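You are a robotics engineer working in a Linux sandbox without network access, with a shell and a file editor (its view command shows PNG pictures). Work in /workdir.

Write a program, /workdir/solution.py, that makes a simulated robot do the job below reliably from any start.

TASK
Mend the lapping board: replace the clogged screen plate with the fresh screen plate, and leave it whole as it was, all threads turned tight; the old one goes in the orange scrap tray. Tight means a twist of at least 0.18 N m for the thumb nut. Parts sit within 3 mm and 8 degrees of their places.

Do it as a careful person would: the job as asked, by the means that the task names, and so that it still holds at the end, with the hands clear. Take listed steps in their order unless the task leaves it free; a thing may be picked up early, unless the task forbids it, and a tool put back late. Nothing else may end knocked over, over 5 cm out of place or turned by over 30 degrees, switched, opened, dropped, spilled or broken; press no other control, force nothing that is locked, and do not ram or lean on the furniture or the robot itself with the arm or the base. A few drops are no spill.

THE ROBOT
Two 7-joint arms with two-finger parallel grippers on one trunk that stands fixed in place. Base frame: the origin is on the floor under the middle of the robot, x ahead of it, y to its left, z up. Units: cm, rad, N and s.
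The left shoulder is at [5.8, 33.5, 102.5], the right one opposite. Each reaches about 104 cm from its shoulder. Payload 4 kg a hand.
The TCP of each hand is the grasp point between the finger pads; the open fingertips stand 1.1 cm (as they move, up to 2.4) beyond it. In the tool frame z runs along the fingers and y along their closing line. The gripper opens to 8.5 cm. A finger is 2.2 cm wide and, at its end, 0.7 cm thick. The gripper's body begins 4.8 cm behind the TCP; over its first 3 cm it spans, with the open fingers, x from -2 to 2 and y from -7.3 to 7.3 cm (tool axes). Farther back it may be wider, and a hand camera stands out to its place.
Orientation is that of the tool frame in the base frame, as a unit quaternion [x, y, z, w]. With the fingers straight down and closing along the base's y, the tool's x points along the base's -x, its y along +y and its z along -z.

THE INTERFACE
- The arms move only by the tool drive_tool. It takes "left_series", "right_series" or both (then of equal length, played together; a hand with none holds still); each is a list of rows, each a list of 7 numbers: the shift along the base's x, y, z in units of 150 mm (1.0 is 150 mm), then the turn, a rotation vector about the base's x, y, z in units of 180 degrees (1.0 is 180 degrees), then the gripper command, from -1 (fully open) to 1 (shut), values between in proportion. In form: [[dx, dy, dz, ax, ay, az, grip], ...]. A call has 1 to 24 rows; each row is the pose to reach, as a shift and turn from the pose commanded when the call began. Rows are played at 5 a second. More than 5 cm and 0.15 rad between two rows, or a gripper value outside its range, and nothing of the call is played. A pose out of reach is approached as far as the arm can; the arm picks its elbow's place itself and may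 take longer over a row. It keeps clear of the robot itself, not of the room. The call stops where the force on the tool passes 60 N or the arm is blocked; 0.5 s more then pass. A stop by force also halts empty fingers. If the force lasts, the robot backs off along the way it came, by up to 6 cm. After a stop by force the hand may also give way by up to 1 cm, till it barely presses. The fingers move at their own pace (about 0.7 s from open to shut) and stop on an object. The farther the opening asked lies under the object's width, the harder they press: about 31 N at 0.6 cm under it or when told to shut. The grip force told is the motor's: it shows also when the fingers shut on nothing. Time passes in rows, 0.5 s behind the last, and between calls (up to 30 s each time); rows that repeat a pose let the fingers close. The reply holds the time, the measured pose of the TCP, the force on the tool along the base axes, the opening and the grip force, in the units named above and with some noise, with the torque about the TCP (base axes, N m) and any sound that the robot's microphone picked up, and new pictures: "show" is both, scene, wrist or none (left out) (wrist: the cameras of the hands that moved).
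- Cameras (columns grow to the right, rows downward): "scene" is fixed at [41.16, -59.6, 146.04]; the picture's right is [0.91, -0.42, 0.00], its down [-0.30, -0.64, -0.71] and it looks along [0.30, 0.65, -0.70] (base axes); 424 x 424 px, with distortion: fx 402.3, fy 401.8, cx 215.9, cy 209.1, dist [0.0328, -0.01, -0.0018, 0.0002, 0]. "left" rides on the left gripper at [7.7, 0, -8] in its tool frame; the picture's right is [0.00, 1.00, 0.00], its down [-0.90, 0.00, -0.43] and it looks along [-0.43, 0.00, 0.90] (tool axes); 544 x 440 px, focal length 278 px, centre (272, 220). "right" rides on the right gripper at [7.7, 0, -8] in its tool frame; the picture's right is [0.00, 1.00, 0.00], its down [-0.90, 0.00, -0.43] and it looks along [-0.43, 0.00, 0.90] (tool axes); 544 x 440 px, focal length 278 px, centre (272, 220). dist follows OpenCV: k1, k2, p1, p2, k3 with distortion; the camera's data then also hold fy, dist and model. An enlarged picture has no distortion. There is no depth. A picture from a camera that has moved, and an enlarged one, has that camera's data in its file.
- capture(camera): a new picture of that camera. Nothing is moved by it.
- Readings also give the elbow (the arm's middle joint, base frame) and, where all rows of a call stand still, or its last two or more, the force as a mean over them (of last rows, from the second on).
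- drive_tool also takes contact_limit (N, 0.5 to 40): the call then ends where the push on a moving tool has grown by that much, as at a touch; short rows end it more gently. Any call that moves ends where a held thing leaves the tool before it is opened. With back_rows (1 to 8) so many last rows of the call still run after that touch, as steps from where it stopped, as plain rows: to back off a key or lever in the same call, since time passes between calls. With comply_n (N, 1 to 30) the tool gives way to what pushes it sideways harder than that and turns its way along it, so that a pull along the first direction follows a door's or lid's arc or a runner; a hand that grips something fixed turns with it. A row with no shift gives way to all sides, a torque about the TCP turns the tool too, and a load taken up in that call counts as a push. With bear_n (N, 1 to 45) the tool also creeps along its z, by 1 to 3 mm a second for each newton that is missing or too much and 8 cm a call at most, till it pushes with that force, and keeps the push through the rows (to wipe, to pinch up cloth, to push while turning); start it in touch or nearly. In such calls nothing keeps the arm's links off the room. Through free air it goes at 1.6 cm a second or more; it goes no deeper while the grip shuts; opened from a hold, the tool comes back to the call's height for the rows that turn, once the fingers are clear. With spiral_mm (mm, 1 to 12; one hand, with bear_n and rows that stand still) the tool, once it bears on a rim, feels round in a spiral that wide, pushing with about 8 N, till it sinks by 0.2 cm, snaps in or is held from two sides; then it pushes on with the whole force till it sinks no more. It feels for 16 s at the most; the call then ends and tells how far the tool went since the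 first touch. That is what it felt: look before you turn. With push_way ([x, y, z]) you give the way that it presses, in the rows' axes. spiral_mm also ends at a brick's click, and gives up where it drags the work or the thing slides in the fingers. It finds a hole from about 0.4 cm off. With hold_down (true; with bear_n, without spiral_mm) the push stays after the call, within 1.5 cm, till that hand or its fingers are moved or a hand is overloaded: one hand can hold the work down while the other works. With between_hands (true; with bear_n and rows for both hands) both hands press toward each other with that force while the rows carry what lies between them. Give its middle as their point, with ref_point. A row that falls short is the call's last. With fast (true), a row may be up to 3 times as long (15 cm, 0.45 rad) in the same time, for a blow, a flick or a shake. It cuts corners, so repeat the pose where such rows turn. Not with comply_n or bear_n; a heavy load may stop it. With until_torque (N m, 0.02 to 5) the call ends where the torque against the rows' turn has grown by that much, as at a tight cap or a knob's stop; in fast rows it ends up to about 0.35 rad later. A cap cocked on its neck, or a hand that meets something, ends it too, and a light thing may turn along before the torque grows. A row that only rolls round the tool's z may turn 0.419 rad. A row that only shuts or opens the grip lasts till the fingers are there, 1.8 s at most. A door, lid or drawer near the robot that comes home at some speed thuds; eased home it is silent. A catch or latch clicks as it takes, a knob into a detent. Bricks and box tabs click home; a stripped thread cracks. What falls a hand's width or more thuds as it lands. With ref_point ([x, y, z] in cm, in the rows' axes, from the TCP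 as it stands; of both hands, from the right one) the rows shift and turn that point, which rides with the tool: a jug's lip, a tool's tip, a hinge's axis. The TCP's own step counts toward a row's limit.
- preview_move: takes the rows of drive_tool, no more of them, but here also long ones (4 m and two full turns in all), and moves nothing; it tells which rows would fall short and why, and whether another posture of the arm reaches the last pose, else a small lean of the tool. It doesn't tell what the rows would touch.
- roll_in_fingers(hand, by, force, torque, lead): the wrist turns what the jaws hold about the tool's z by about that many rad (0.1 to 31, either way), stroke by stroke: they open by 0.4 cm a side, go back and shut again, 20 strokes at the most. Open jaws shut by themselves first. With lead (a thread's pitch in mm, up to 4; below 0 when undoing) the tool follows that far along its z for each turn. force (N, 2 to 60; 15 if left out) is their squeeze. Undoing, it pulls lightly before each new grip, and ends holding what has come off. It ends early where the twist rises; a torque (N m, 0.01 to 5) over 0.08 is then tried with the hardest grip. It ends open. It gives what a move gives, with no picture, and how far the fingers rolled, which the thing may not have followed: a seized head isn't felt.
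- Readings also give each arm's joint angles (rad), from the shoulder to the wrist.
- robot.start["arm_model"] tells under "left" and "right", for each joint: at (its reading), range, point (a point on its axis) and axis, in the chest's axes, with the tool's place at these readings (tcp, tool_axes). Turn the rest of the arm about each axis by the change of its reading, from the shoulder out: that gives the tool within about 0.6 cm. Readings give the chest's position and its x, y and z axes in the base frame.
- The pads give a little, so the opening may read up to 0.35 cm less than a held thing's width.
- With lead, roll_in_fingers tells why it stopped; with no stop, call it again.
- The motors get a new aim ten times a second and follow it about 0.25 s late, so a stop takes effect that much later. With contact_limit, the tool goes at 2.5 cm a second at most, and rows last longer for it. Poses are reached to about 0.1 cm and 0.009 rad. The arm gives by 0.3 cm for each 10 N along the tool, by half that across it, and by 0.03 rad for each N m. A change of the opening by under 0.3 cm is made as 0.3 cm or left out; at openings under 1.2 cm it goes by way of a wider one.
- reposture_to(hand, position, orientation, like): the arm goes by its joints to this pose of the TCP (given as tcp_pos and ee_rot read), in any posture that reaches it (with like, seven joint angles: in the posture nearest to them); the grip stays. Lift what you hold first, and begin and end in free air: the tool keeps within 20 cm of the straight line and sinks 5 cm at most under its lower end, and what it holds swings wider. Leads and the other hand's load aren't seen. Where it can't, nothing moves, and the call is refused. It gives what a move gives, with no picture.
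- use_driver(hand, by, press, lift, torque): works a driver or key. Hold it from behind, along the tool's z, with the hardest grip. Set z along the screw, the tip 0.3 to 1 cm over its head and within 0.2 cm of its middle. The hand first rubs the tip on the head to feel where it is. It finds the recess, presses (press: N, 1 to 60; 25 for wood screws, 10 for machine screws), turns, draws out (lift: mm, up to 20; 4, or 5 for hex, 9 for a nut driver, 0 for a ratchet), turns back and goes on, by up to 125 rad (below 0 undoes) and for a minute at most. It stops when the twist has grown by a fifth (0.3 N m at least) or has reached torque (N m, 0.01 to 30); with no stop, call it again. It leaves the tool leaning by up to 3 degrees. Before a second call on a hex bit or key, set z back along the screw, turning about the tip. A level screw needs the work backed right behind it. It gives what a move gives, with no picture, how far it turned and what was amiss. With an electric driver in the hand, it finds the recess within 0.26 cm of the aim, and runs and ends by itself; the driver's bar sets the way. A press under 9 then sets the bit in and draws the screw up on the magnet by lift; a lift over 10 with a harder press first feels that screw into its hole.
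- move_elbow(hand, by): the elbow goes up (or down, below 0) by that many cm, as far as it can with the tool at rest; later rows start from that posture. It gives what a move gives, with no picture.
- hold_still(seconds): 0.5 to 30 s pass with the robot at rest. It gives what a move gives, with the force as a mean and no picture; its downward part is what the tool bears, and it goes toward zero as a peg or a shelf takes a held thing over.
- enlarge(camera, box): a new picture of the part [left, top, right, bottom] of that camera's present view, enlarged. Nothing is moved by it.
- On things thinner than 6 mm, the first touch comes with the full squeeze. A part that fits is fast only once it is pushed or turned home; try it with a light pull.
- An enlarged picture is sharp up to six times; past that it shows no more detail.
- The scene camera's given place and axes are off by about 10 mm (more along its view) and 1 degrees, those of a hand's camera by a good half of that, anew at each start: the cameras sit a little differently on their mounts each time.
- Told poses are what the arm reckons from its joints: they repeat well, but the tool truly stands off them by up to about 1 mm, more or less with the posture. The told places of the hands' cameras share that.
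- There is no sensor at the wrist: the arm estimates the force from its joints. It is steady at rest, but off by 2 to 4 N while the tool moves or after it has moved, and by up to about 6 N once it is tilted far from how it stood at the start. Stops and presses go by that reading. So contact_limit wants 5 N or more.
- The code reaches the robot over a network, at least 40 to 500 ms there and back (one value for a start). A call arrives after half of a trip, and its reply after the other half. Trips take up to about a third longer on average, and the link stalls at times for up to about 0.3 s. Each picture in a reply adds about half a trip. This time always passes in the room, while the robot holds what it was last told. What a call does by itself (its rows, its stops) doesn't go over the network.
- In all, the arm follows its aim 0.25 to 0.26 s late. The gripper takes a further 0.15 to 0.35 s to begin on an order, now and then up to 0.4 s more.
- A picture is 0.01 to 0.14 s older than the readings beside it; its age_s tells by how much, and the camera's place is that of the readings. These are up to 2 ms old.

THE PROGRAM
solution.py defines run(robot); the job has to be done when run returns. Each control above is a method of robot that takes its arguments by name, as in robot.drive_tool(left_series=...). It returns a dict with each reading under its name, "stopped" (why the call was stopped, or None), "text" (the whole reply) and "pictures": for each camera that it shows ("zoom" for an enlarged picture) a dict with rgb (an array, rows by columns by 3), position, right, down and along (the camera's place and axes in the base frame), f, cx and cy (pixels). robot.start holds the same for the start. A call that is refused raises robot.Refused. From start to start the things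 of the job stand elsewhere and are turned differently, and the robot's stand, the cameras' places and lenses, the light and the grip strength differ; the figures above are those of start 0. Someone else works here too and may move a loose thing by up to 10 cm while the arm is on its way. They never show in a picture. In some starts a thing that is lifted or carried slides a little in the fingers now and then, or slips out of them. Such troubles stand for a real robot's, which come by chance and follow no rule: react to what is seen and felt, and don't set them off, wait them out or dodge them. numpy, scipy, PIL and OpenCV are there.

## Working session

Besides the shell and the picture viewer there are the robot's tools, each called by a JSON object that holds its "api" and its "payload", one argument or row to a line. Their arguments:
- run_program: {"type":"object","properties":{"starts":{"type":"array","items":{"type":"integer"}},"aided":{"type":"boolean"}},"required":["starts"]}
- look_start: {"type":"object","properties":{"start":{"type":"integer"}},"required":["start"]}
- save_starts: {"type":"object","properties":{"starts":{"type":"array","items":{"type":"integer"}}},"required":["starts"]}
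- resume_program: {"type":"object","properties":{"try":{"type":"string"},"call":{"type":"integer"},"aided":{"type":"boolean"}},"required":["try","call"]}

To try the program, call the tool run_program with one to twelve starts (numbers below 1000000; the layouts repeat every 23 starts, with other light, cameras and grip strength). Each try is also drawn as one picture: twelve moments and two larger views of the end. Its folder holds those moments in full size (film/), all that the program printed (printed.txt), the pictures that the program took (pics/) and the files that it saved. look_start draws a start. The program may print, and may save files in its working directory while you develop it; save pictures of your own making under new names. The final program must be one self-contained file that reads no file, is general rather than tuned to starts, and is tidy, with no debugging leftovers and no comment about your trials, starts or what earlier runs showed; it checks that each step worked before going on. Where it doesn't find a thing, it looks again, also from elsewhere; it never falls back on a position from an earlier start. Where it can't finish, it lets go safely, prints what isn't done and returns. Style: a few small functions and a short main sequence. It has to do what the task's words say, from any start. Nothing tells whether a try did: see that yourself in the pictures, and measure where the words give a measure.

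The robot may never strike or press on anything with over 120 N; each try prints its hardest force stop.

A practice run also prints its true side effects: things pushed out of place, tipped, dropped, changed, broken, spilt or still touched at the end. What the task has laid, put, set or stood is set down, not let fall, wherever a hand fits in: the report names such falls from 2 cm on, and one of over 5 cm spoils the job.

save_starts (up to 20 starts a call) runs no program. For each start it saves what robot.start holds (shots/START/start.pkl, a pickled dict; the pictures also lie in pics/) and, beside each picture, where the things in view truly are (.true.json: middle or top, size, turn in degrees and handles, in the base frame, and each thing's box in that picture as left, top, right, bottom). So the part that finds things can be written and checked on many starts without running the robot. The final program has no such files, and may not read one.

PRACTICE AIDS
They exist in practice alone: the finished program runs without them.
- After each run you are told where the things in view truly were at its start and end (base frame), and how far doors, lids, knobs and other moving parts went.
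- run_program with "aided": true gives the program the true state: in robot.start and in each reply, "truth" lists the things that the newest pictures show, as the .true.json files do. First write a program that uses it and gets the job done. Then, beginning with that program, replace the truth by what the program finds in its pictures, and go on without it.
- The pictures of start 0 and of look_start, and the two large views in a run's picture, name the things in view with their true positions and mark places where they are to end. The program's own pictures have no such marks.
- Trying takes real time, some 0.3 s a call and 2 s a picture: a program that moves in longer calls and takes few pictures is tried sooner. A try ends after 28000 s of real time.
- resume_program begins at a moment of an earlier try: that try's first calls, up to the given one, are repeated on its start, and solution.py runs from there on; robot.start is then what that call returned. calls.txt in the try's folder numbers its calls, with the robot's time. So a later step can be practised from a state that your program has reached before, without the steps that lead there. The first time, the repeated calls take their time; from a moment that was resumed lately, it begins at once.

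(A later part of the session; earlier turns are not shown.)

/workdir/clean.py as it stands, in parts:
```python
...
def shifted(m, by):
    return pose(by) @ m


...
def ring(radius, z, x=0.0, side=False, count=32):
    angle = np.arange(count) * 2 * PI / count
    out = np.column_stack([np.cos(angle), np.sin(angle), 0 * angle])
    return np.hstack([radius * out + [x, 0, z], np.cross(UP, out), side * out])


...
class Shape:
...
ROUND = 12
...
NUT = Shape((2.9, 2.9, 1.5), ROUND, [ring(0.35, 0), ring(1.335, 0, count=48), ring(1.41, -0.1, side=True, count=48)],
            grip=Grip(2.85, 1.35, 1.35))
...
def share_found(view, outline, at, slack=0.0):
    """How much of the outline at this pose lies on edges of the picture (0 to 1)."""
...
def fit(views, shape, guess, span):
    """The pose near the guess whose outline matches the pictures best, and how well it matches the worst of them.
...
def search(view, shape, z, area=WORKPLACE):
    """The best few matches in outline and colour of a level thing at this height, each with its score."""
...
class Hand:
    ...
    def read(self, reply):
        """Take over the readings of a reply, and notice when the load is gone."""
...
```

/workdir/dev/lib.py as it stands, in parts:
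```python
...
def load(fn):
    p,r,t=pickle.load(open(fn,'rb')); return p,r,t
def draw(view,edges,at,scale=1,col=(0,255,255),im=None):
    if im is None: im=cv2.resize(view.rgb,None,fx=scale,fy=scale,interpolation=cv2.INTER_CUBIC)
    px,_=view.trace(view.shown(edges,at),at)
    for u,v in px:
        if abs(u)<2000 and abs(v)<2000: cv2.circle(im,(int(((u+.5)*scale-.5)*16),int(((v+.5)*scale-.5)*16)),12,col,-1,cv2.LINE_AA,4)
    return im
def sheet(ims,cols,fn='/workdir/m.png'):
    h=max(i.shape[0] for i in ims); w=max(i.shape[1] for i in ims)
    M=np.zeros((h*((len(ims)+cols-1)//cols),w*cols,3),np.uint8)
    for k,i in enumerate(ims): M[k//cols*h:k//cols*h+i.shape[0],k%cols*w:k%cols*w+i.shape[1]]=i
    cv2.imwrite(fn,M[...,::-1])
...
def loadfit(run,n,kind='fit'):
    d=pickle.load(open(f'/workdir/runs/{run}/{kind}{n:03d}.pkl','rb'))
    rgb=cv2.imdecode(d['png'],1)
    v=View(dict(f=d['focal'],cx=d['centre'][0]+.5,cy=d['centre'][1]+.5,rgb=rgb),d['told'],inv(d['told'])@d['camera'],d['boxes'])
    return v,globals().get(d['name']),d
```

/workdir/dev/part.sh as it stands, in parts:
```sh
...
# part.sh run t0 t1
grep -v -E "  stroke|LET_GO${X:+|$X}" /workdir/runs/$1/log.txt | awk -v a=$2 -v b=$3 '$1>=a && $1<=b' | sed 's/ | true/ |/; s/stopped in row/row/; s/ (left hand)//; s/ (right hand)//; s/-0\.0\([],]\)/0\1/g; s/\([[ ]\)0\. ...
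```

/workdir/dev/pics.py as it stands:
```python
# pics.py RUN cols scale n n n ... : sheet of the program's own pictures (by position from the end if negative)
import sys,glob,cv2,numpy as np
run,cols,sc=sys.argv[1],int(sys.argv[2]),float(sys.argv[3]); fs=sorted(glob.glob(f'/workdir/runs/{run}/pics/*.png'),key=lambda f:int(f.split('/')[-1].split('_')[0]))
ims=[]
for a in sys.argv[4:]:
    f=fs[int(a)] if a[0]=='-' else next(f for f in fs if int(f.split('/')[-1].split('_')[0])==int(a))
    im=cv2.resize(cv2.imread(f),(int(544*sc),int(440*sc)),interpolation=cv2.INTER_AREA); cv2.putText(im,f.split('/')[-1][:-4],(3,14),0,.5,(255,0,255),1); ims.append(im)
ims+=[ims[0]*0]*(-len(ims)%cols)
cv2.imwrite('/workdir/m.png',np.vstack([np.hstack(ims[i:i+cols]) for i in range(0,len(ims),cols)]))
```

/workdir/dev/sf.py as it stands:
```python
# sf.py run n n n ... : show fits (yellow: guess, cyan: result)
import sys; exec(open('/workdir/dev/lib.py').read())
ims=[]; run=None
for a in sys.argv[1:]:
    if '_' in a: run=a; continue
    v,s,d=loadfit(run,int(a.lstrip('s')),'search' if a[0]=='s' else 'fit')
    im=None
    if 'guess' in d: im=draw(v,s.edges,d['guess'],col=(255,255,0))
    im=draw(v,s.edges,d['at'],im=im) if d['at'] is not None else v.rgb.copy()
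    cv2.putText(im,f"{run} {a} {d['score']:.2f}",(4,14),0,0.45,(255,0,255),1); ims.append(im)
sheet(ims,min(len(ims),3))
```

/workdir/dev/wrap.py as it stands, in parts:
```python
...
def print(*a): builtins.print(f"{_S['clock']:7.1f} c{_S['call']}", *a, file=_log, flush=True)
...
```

```bash
cd /workdir; cat > dev/takes.py <<'E'
import glob,re,sys,numpy as np
for f in sorted(glob.glob('runs/02[357]_start*/log.txt')):
    L=open(f).read().split('\n'); out=[]
    for i,l in enumerate(L):
        m=re.search(r"TAKE \['(fresh|guide)",l)
        if m:
            d=re.search(r"d=(\[.*?\]) (\[.*?\])",L[i+1]); t=re.search(r"-> (l|r)\w+ \[.*?\] \[(.*?)\] w",L[i+2])
            if d and t: out.append(f"{m.group(1)[0]}{t.group(1)}{float(t.group(2).split(',')[1]):.0f} {d.group(1)}{d.group(2)}".replace(' ','').replace('0.','.'))
    print(f.split('/')[1][4:],' | '.join(out))
E
python3 dev/takes.py | cut -c1-220
```

```text
start114 gl-0[.03,-.01,-.01][.0,.4,.1] | fl-0[.02,-.0,-.08][-.0,.3,.1] | gl-0[.04,.02,-.21][-.0,.9,.2]
start118 gl-0[.13,.01,-.02][-.0,-.0,.2] | fl0[.02,-.02,-.08][-.0,.5,.0] | gl-0[.11,.02,-.22][-.0,1.1,.2]
start122 gl0[-.06,-.02,-.02][-.0,.4,-.0] | fl11[.02,.01,-.12][.0,.3,-.0] | gl0[.04,.04,-.24][.0,1.2,-.0]
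start123 gl0[-.13,-.03,-.12][.0,-.1,.3] | fl-0[.31,-.01,-.21][.0,.5,.3] | gl0[-.05,-.03,-.34][-.0,-.7,.3]
start126 gl-0[.02,-.01,-.04][.0,-.2,.2] | fl-0[.02,-.03,-.09][-.0,.1,-.1] | gl-0[-.03,.01,-.22][.0,1.1,-.1]
start129 gl20[-.04,-.04,-.06][.0,.3,.2] | gl-11[.06,.04,-.1][.0,-.1,.1]
start137 gl0[.06,-.01,-.04][.0,.0,.1] | fl-0[-.06,-.0,.0][-.0,.1,-.0] | gl-0[.03,.04,-.19][.0,.8,.3]
start138 gl0[-.04,.02,.0][-.0,1.1,-.3] | fl0[-.01,-.01,-.13][-.0,-.5,-.3] | gl0[-.06,-.01,-.12][-.0,.5,-.7]
start139 gl-0[.04,.03,-.04][-.0,-.1,.1] | gl-0[-.04,-.02,-.11][-.0,-.1,-.1] | fl0[-.05,-.0,-.09][-.0,-.1,-.0] | gl0[-.07,-.03,-.13][.0,-.1,.4]
start140 gr34[-.05,-.01,.07][.0,-.7,-.3] | fl11[.2,-.01,-.17][.0,.8,.2] | gr34[-.02,-.0,.0][-.0,-.3,-.2]
start142 gl-0[.1,.03,-.02][-.0,.1,.0] | fl-0[-.12,-.01,-.14][.0,.0,.0] | gl-0[.13,.05,-.22][.0,1.1,.1]
start143 gr-0[-.06,-.01,-.1][.0,-.2,.0] | fl12[.01,-.04,-.08][.0,-.4,-.0] | gr-0[-.05,-.01,-.15][-.0,-.6,.4]
start144 gl-0[.05,.01,.03][.0,.5,.0] | fl-0[-.08,-.03,.01][-.0,-.3,-.0] | gl-0[.01,.04,-.1][-.0,-.7,-.3]
start147 gr20[-.06,-.04,.05][.0,-.5,-.1] | fl20[.02,-.03,-.09][-.0,-.3,.1] | gr20[-.09,-.05,-.02][.0,-.7,-.3]
start148 gr0[.02,-.01,.08][-.0,.5,-.1] | fl20[-.06,-.04,-.02][-.0,-.4,.0] | gr0[-.06,-.01,-.2][-.0,-1.5,.0]
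start150 gr34[.03,.04,.02][.0,-.7,.2] | fl11[.06,-.02,-.07][.0,.0,.3] | gr34[-.02,.04,-.06][.0,-.3,.1]
start177 gr34[.09,-.02,-.01][-.0,-.3,-.3] | fl11[-.01,-.02,-.06][-.0,.1,.1] | gr34[.06,-.03,-.07][.0,-.6,-.3]
start179 gr20[-.03,.03,.04][-.0,-.9,.1] | fl11[-.01,-.03,-.11][-.0,-.1,-.1] | gr20[-.04,.06,-.02][-.0,-1.3,.6]
start181 gr0[-.04,-.01,-.02][-.0,.3,.1] | fr29[-.02,-.01,-.13][.0,.2,.2] | gr0[.01,-.01,-.2][-.0,-.5,.3]
```

```bash
cd /workdir; for r in 023_start123 025_start142 025_start138; do grep -A22 "MOUNT \['fresh" runs/$r/log.txt | grep -v LET_GO | sed 's/ | true/ |/; s/stopped in row/row/; s/ (left hand)//; s/ (right hand)//; s/, /,/g' | awk '/MOUNT .*clamp/{exit}1' | cut -c1-150; done
```

```text
  606.7 c241 MOUNT ['fresh screen plate']
  606.7 c241   plan fresh screen plate left [-1.2,0.0,1.13] [0.0,0.0,0.0] 0.0s
  616.1 c245   fit53 FRESH_PLATE 0.61 [64.06,25.38,76.0] [177.5,0.0,0.0] d=[-0.05,0.69,0.0] [0.0,0.0,2.0] 
  626.5 c249 TAKE ['fresh screen plate','[1.17,0.0,-1.11] [0.0,0.0,0.0]']
  626.5 c250   fit54 FRESH_PLATE 0.76 [63.74,25.47,75.79] [177.8,0.3,-0.2] d=[0.31,-0.01,-0.21] [0.0,0.5,0.3] 
  626.5 c250   -> left [65.23,25.39,77.11] [177.5,-0.2,-0.2] w 5.6 gf 43.2 stretch 60.4
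  634.5 c253   fit55 BOARD 0.79 [58.81,6.41,75.2] [-93.7,0.0,0.0] d=[-0.1,0.02,0.0] [0.0,0.0,0.1] 
  639.2 c255   fit56 FRESH_PLATE 0.82 [58.81,6.74,83.27] [86.7,0.4,-0.2] d=[0.31,-0.01,-0.24] [0.0,0.4,0.3] 
  645.3 c258    stop left [58.78,5.32,82.93] F [2.0,1.1,0.3] w 5.6 row 7: contact
  646.6 c259    stop left [58.78,5.3,82.93] F [1.7,1.0,0.9] w 5.6 row 2: contact
  653.5 c262    stop left [58.71,5.05,78.08] F [1.7,1.2,-0.3] w 5.6 row 15: contact
  655.0 c263   -> [58.71,5.04,78.08] [86.1,0.0,0.2]
  658.3 c266   fit57 BOARD 0.77 [58.78,6.19,75.2] [-93.7,0.0,0.0] d=[0.22,-0.02,0.0] [0.0,0.0,0.0] 
  658.3 c267   fit58 FRESH_PLATE 0.80 [58.77,6.24,77.0] [-93.7,0.0,0.0] d=[-0.05,-0.01,0.0] [0.0,0.0,0.1] 
  610.3 c258 MOUNT ['fresh screen plate']
  610.3 c258   plan fresh screen plate left [1.2,-0.0,1.13] [180.0,0.0,0.0] 0.0s
  618.8 c262   fit57 FRESH_PLATE 0.73 [65.99,30.43,76.0] [3.2,0.0,0.0] d=[-0.38,0.32,0.0] [0.0,0.0,0.7] 
  626.8 c265 TAKE ['fresh screen plate','[1.14,0.0,-1.15] [-180.0,0.0,0.0]']
  626.8 c266   fit58 FRESH_PLATE 0.77 [65.88,30.42,75.86] [3.3,0.0,-0.1] d=[-0.12,-0.01,-0.14] [0.0,0.0,0.0] 
  626.8 c266   -> left [67.13,30.5,77.15] [-176.7,-0.0,0.1] w 5.6 gf 28.5 stretch 61.7
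  633.7 c269   fit59 BOARD 0.96 [71.05,12.62,75.2] [-101.1,0.0,0.0] d=[0.02,0.12,0.0] [0.0,0.0,0.4] 
  637.9 c271   fit60 FRESH_PLATE 0.86 [70.97,12.8,83.41] [-101.0,-0.2,-0.1] d=[-0.12,-0.01,-0.15] [0.0,-0.4,-0.1] 
  645.5 c276    stop left [71.02,11.46,82.98] F [0.6,1.3,-1.3] w 5.6 row 7: contact
  646.8 c277    stop left [70.92,11.49,82.97] F [0.5,1.2,-1.8] w 5.6 row 3: contact
  651.9 c279    stop left [70.77,11.38,78.15] F [-0.1,0.4,-0.3] w 5.6 row 16: contact
  653.4 c280   -> [70.77,11.38,78.15] [78.7,-0.2,0.0]
  656.2 c283   fit61 BOARD 0.89 [70.96,12.6,75.2] [-101.1,0.0,0.0] d=[0.04,-0.08,0.0] [0.0,0.0,-0.0] 
  656.2 c284   fit62 FRESH_PLATE 0.84 [70.98,12.58,77.0] [-101.3,0.0,0.0] d=[0.01,0.01,0.0] [0.0,0.0,-0.2] 
  560.9 c242 MOUNT ['fresh screen plate']
  560.9 c242   plan fresh screen plate left [-1.2,0.0,1.13] [0.0,0.0,0.0] 0.0s
  568.4 c246   fit53 FRESH_PLATE 0.78 [71.68,25.71,76.0] [161.2,0.0,0.0] d=[-0.17,-0.6,0.0] [0.0,0.0,0.8] 
  579.7 c252 TAKE ['fresh screen plate','[1.19,0.0,-1.15] [0.0,0.0,0.0]']
  579.7 c253   fit54 FRESH_PLATE 0.77 [71.66,25.62,75.87] [161.1,-0.4,-0.0] d=[-0.01,-0.01,-0.13] [-0.0,-0.5,-0.3] 
  579.7 c253   -> left [72.77,25.24,77.15] [161.4,0.1,-0.0] w 5.62 gf 35.6 stretch 67.7
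  586.6 c256   fit55 BOARD 0.85 [65.93,7.73,75.2] [-107.0,0.0,0.0] d=[-0.25,0.01,0.0] [0.0,0.0,-0.4] 
  590.7 c258   fit56 FRESH_PLATE 0.82 [65.96,7.77,83.45] [73.1,0.2,0.1] d=[-0.0,0.0,-0.17] [0.0,-0.2,-0.3] 
  597.2 c262    stop left [65.61,6.52,81.79] F [0.0,-1.2,-2.8] w 5.62 row 9: contact
  599.0 c263    stop left [65.6,6.52,80.35] F [-1.1,-2.7,-2.0] w 5.62 row 6: contact
  601.2 c264    stop left [65.62,6.53,78.14] F [-1.0,-1.9,-0.4] w 5.62 row 8: contact
  602.5 c265   -> [65.66,6.63,78.13] [73.1,0.0,0.0]
  605.2 c268   fit57 BOARD 0.92 [66.1,7.55,75.2] [-106.9,0.0,0.0] d=[0.13,0.21,0.0] [0.0,0.0,0.0] 
  605.2 c269   fit58 FRESH_PLATE 0.86 [66.06,7.64,77.0] [-107.2,0.0,0.0] d=[-0.07,-0.06,0.0] [0.0,0.0,-0.3] 
```

```bash
cd /workdir; python3 dev/pics.py 026_start181 4 0.5 360 364 366 370 377 385 398 400 405 412 419 423 426 428 441 443
```

```text
(no output)
```

View /workdir/m.png

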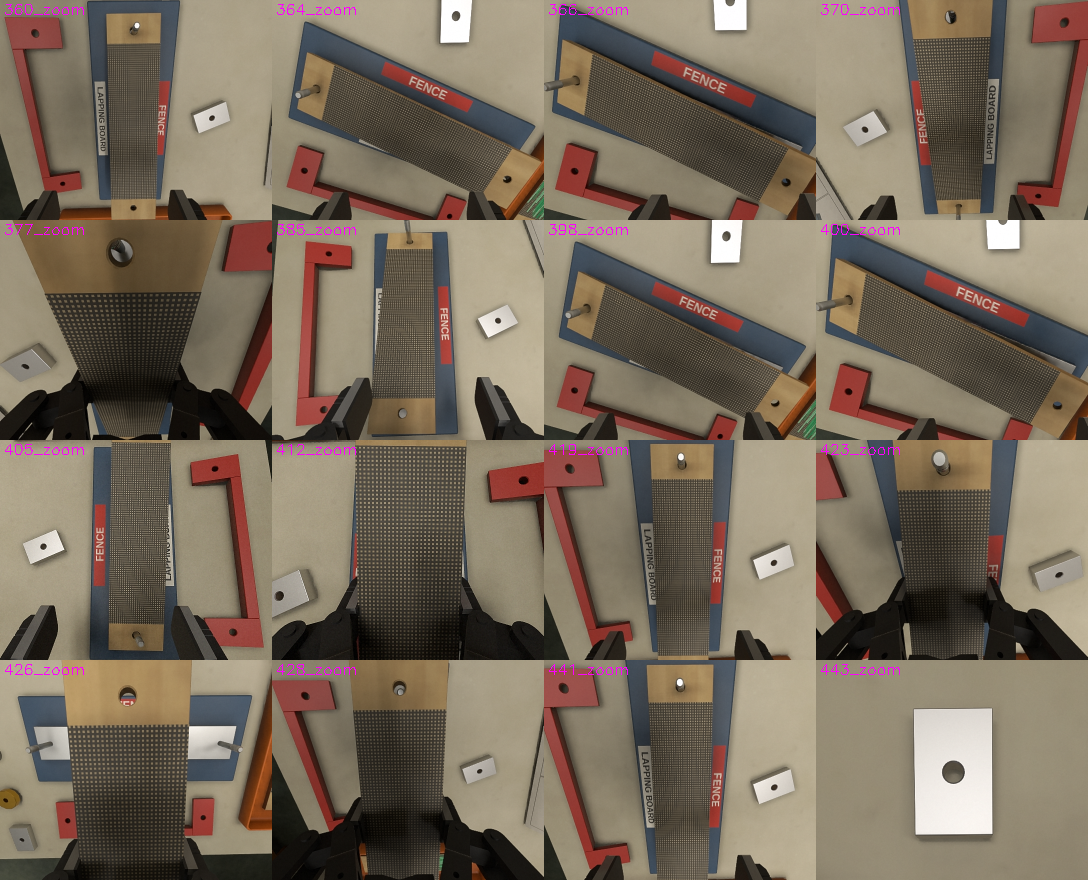

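```bash
cd /workdir; for d in runs/0[12]*_start*; do f=$d/log.txt; [ -f $f ] || f=$d/printed.txt; grep -q "NOTE fault" $f && continue; echo RUN; grep -o "the [a-z ]* has left the fingers" $f; done | sort | uniq -c; python3 - <<'E'
import pickle,glob
s=pickle.load(open(sorted(glob.glob('/workdir/shots/*/start.pkl'))[0],'rb'))
for side in('left','right'): print(side,[j['range'] for j in s['arm_model'][side]['joints']] if 'joints' in s['arm_model'][side] else s['arm_model'][side])
E
python3 dev/sf.py 027_start179 14 18 65 66 67 72
```

```text
     64 RUN
      5 the clogged screen plate has left the fingers
      1 the fresh screen plate has left the fingers
      8 the guide fence has left the fingers
      1 the nylon collar has left the fingers
     11 the screen clamp has left the fingers
      4 the thumb nut has left the fingers
left {'at': [-0.32498, 0.5147, -0.89553, 1.50378, 0.40806, 1.31877, 2.5316], 'range': [[-3.05433, 3.05433], [-2.19911, 2.19911], [-3.05433, 3.05433], [0.03491, 2.53073], [-3.05433, 3.05433], [-2.04204, 2.04204], [-3.05433, 3.05433]], 'point': [[6.0, 33.0, -12.84], [5.83, 33.51, 0.0], [15.44, 37.42, 18.31], [24.97, 40.21, 36.87], [41.24, 28.15, 31.93], [49.65, 22.26, 29.29], [49.65, 22.24, 12.55]], 'axis': [[0.0, 0.0, -1.0], [-0.3193, 0.9476, 0.0], [0.4665, 0.1572, 0.8705], [0.4442, 0.8094, -0.3842], [0.7944, -0.5541, -0.2488], [0.5721, 0.8202, 0.0001], [0.0006, -0.0003, -1.0]], 'slides': [False, False, False, False, False, False, False], 'tcp': [49.66, 22.24, -1.66], 'tool_axes': [[-1.0, -0.0008, -0.0006], [-0.0008, 1.0, -0.0003], [0.0006, -0.0003, -1.0]]}
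right {'at': [-0.00855, 0.35221, -0.67684, 1.47952, 0.22166, 1.38614, 2.46214], 'range': [[-3.05433, 3.05433], [-2.19911, 2.19911], [-3.05433, 3.05433], [0.03491, 2.53073], [-3.05433, 3.05433], [-2.04204, 2.04204], [-3.05433, 3.05433]], 'point': [[6.0, -33.0, -12.84], [6.0, -33.54, 0.0], [13.25, -34.24, 19.75], [20.13, -33.8, 39.63], [35.72, -20.44, 35.97], [43.82, -13.89, 34.04], [43.83, -13.86, 17.3]], 'axis': [[0.0, 0.0, 1.0], [0.0086, 1.0, 0.0], [-0.3449, 0.003, -0.9386], [-0.5811, 0.7846, 0.216], [-0.7655, -0.6171, 0.1822], [-0.6276, 0.7785, -0.0001], [-0.0012, -0.0009, 1.0]], 'slides': [False, False, False, False, False, False, False], 'tcp': [43.84, -13.85, 3.09], 'tool_axes': [[-1.0, 0.0009, -0.0012], [0.0009, 1.0, 0.0009], [0.0012, 0.0009, -1.0]]}
```

View /workdir/m.png

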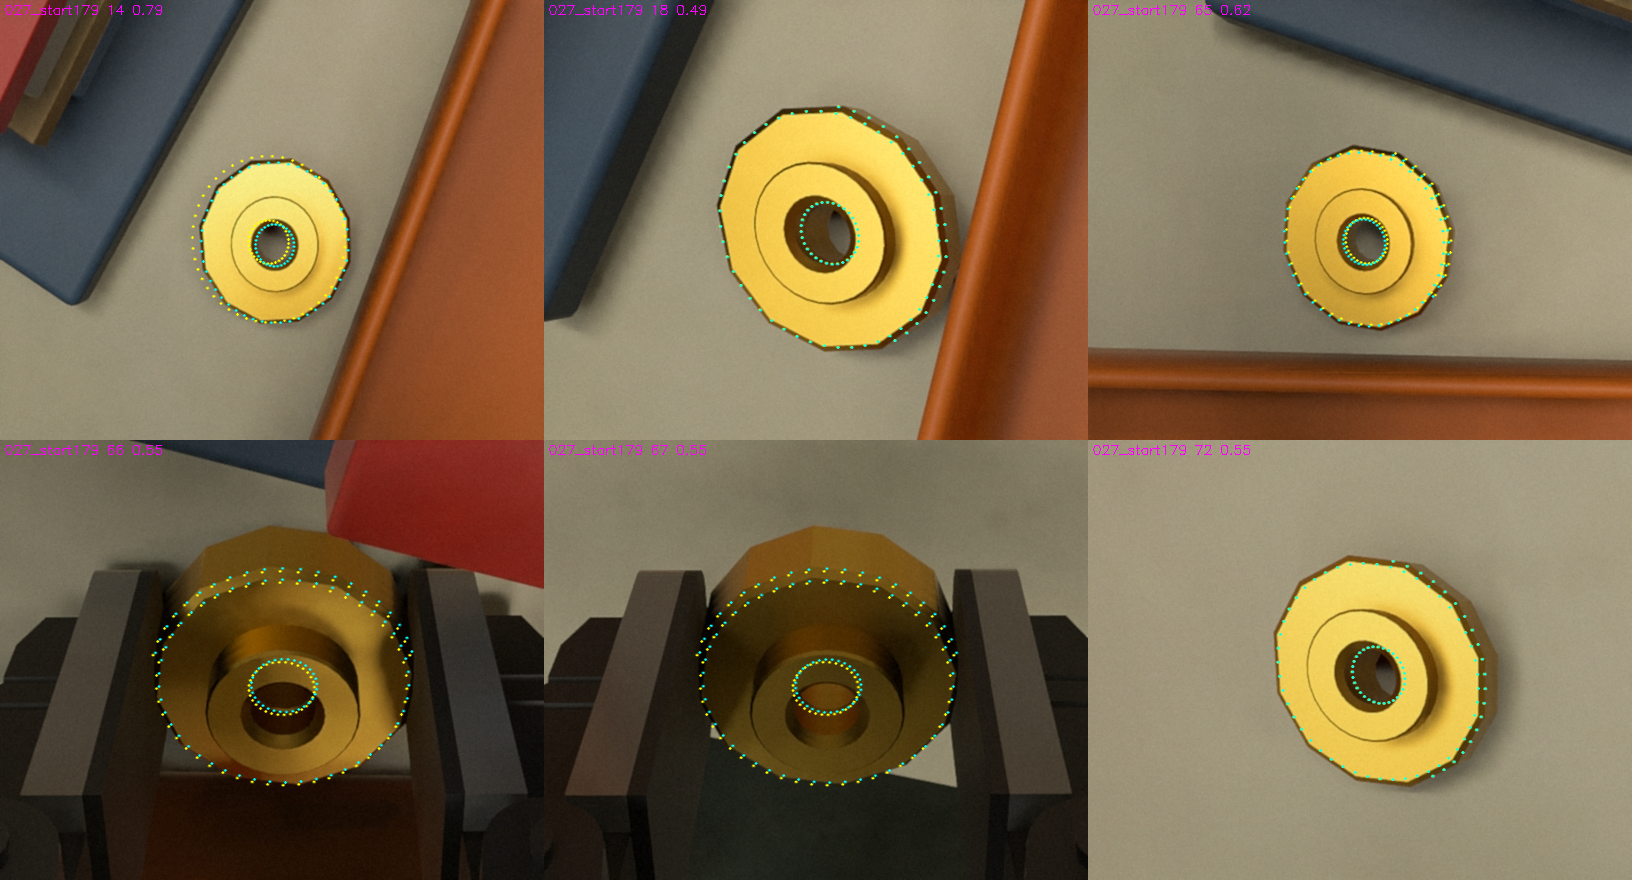

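```bash
cd /workdir; cat > dev/t_over.py <<'E'
exec(open('/workdir/dev/lib.py').read())
views=[loadfit('027_start179',n) for n in (14,18,65,66,67,68,72)]
def mk(rh,rb,h): return Shape((2.9,2.9,1.5),ROUND,[ring(rh,0),ring(rb,0,count=48),ring(1.335,-h,count=48),ring(1.41,-h-0.1,side=True)])
for rh,rb,h in ((.4,.75,.5),(.42,.75,.5),(.38,.75,.5),(.4,.72,.5),(.4,.78,.5),(.4,.75,.45),(.4,.75,.55),(.41,.73,.5)):
    s=mk(rh,rb,h); out=[]
    for v,_,d in views:
        at,sc=fit([v],s,shifted(d['at'],(0,0,.45)),(.5,.5,.4,0,0,0)); out.append(f"{sc:.2f}/{at[2,3]:.2f}")
    print(rh,rb,h,out)
s=mk(.41,.74,.5); ims=[]
for v,_,d in views[:6]:
    at,sc=fit([v],s,shifted(d['at'],(0,0,.45)),(.5,.5,.4,0,0,0)); ims.append(draw(v,s.edges,at)); print(round(share_found(v,ring(.58,0),at),2),end=' ')
sheet([cv2.resize(i,None,fx=.7,fy=.7,interpolation=cv2.INTER_AREA) for i in ims],3)
print()
import re
for run in ('025_start137','025_start138','025_start139','025_start140'):
  ns=[int(m) for m in re.findall(r'fit(\d+) NUT 0',open(f'runs/{run}/log.txt').read())][10:]
  out=[]
  for n in ns:
    v,_,d=loadfit(run,n); at,sc=fit([v],s,shifted(d['at'],(0,0,.45)),(.5,.5,.4,0,0,0)); out.append(f"{d['score']:.2f}/{sc:.2f}")
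  print(run,*out)
E
python3 dev/t_over.py
```

```text
0.4 0.75 0.5 ['0.81/75.70', '0.57/75.92', '0.70/75.72', '0.53/75.83', '0.50/84.30', '0.82/75.67', '0.57/75.71']
0.42 0.75 0.5 ['0.91/75.67', '0.72/75.90', '0.83/75.68', '0.68/75.65', '0.59/84.34', '0.92/75.64', '0.69/75.61']
0.38 0.75 0.5 ['0.74/76.00', '0.53/75.90', '0.64/75.86', '0.56/75.92', '0.55/84.56', '0.75/76.03', '0.53/75.73']
0.4 0.72 0.5 ['0.90/76.33', '0.69/76.54', '0.76/76.30', '0.62/76.02', '0.54/84.67', '0.91/76.33', '0.52/75.70']
0.4 0.78 0.5 ['0.72/75.74', '0.64/75.72', '0.71/75.67', '0.55/75.51', '0.58/84.18', '0.74/75.77', '0.66/75.66']
0.4 0.75 0.45 ['0.80/75.70', '0.63/75.93', '0.69/75.74', '0.53/75.60', '0.53/84.26', '0.80/75.67', '0.63/75.88']
0.4 0.75 0.55 ['0.82/75.71', '0.62/76.23', '0.70/75.74', '0.55/75.95', '0.59/84.57', '0.83/75.68', '0.57/75.74']
0.41 0.73 0.5 ['0.90/76.17', '0.75/76.33', '0.83/76.19', '0.70/75.89', '0.60/84.58', '0.91/76.19', '0.77/76.27']
0.04 0.03 0.06 0.14 0.21 0.03 
025_start137 0.72/0.29 0.63/0.32 0.66/0.35 0.78/0.28 0.70/0.24 0.64/0.32 0.67/0.33 0.78/0.26 0.80/0.25 0.65/0.33 0.72/0.33 0.75/0.22 0.74/0.27 0.70/0.25 0.78/0.25 0.64/0.34 0.64/0.30 0.72/0.26 0.72/0.26 0.71/0.25
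025_start138 0.72/0.28 0.65/0.31 0.68/0.32 0.79/0.24 0.71/0.24 0.64/0.30 0.65/0.32 0.78/0.26 0.77/0.26 0.62/0.30 0.61/0.30 0.71/0.27 0.72/0.26 0.69/0.25 0.83/0.32 0.64/0.33 0.68/0.34 0.73/0.26 0.73/0.27 0.71/0.27
025_start139 0.63/0.30 0.69/0.27 0.65/0.31 0.69/0.33 0.76/0.24 0.79/0.30 0.71/0.33 0.72/0.37 0.81/0.23 0.81/0.24 0.75/0.36 0.72/0.35 0.80/0.23 0.80/0.24 0.76/0.27 0.73/0.33 0.67/0.36 0.71/0.37 0.67/0.31 0.68/0.26 0.69/0.27
025_start140 0.71/0.29 0.71/0.25 0.66/0.33 0.69/0.34 0.77/0.29 0.71/0.29 0.65/0.33 0.69/0.38 0.79/0.26 0.76/0.33 0.65/0.41 0.63/0.38 0.65/0.29 0.70/0.27 0.71/0.28 0.78/0.26 0.64/0.34 0.67/0.34 0.72/0.23 0.73/0.24 0.67/0.26
```

```bash
cd /workdir; cat > dev/t_over.py <<'E'
exec(open('/workdir/dev/lib.py').read())
views=[loadfit('027_start179',n) for n in (14,18,65,66,67,68,72)]
def mk(rh,rb,h): return Shape((2.9,2.9,1.5),ROUND,[ring(rh,0),ring(rb,0,count=48),ring(1.335,-h,count=48),ring(1.41,-h-0.1,side=True)])
for rh,rb,h in ((.43,.76,.5),(.44,.76,.5),(.43,.77,.5),(.44,.77,.5),(.45,.77,.5),(.44,.78,.5),(.44,.77,.55),(.43,.76,.55),(.44,.77,.6)):
    s=mk(rh,rb,h); out=[]
    for v,_,d in views:
        at,sc=fit([v],s,shifted(d['at'],(0,0,.45)),(.5,.5,.4,0,0,0)); out.append(f"{sc:.2f}/{at[2,3]:.2f}")
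    print(rh,rb,h,out)
E
python3 dev/t_over.py
```

```text
0.43 0.76 0.5 ['0.88/75.53', '0.78/75.64', '0.86/75.53', '0.76/75.51', '0.67/84.23', '0.91/75.52', '0.79/75.54']
0.44 0.76 0.5 ['0.81/75.53', '0.69/75.66', '0.80/75.53', '0.69/75.49', '0.66/84.19', '0.85/75.52', '0.71/75.56']
0.43 0.77 0.5 ['0.84/75.45', '0.81/75.53', '0.85/75.45', '0.77/75.46', '0.71/84.21', '0.74/75.85', '0.82/75.46']
0.44 0.77 0.5 ['0.77/75.45', '0.74/75.51', '0.79/75.42', '0.73/75.44', '0.69/84.17', '0.82/75.44', '0.75/75.44']
0.45 0.77 0.5 ['0.69/75.46', '0.65/75.52', '0.71/75.43', '0.63/75.44', '0.61/84.20', '0.75/75.45', '0.68/75.44']
0.44 0.78 0.5 ['0.69/75.71', '0.68/75.37', '0.71/75.27', '0.68/75.40', '0.69/84.16', '0.71/75.45', '0.70/75.29']
0.44 0.77 0.55 ['0.74/75.48', '0.63/75.67', '0.76/75.41', '0.62/75.42', '0.56/84.15', '0.72/75.88', '0.69/75.40']
0.43 0.76 0.55 ['0.87/75.55', '0.74/75.67', '0.85/75.56', '0.66/75.54', '0.56/84.27', '0.90/75.54', '0.75/75.55']
0.44 0.77 0.6 ['0.69/75.79', '0.61/75.71', '0.70/75.63', '0.62/75.39', '0.55/84.09', '0.71/75.76', '0.64/75.38']
```

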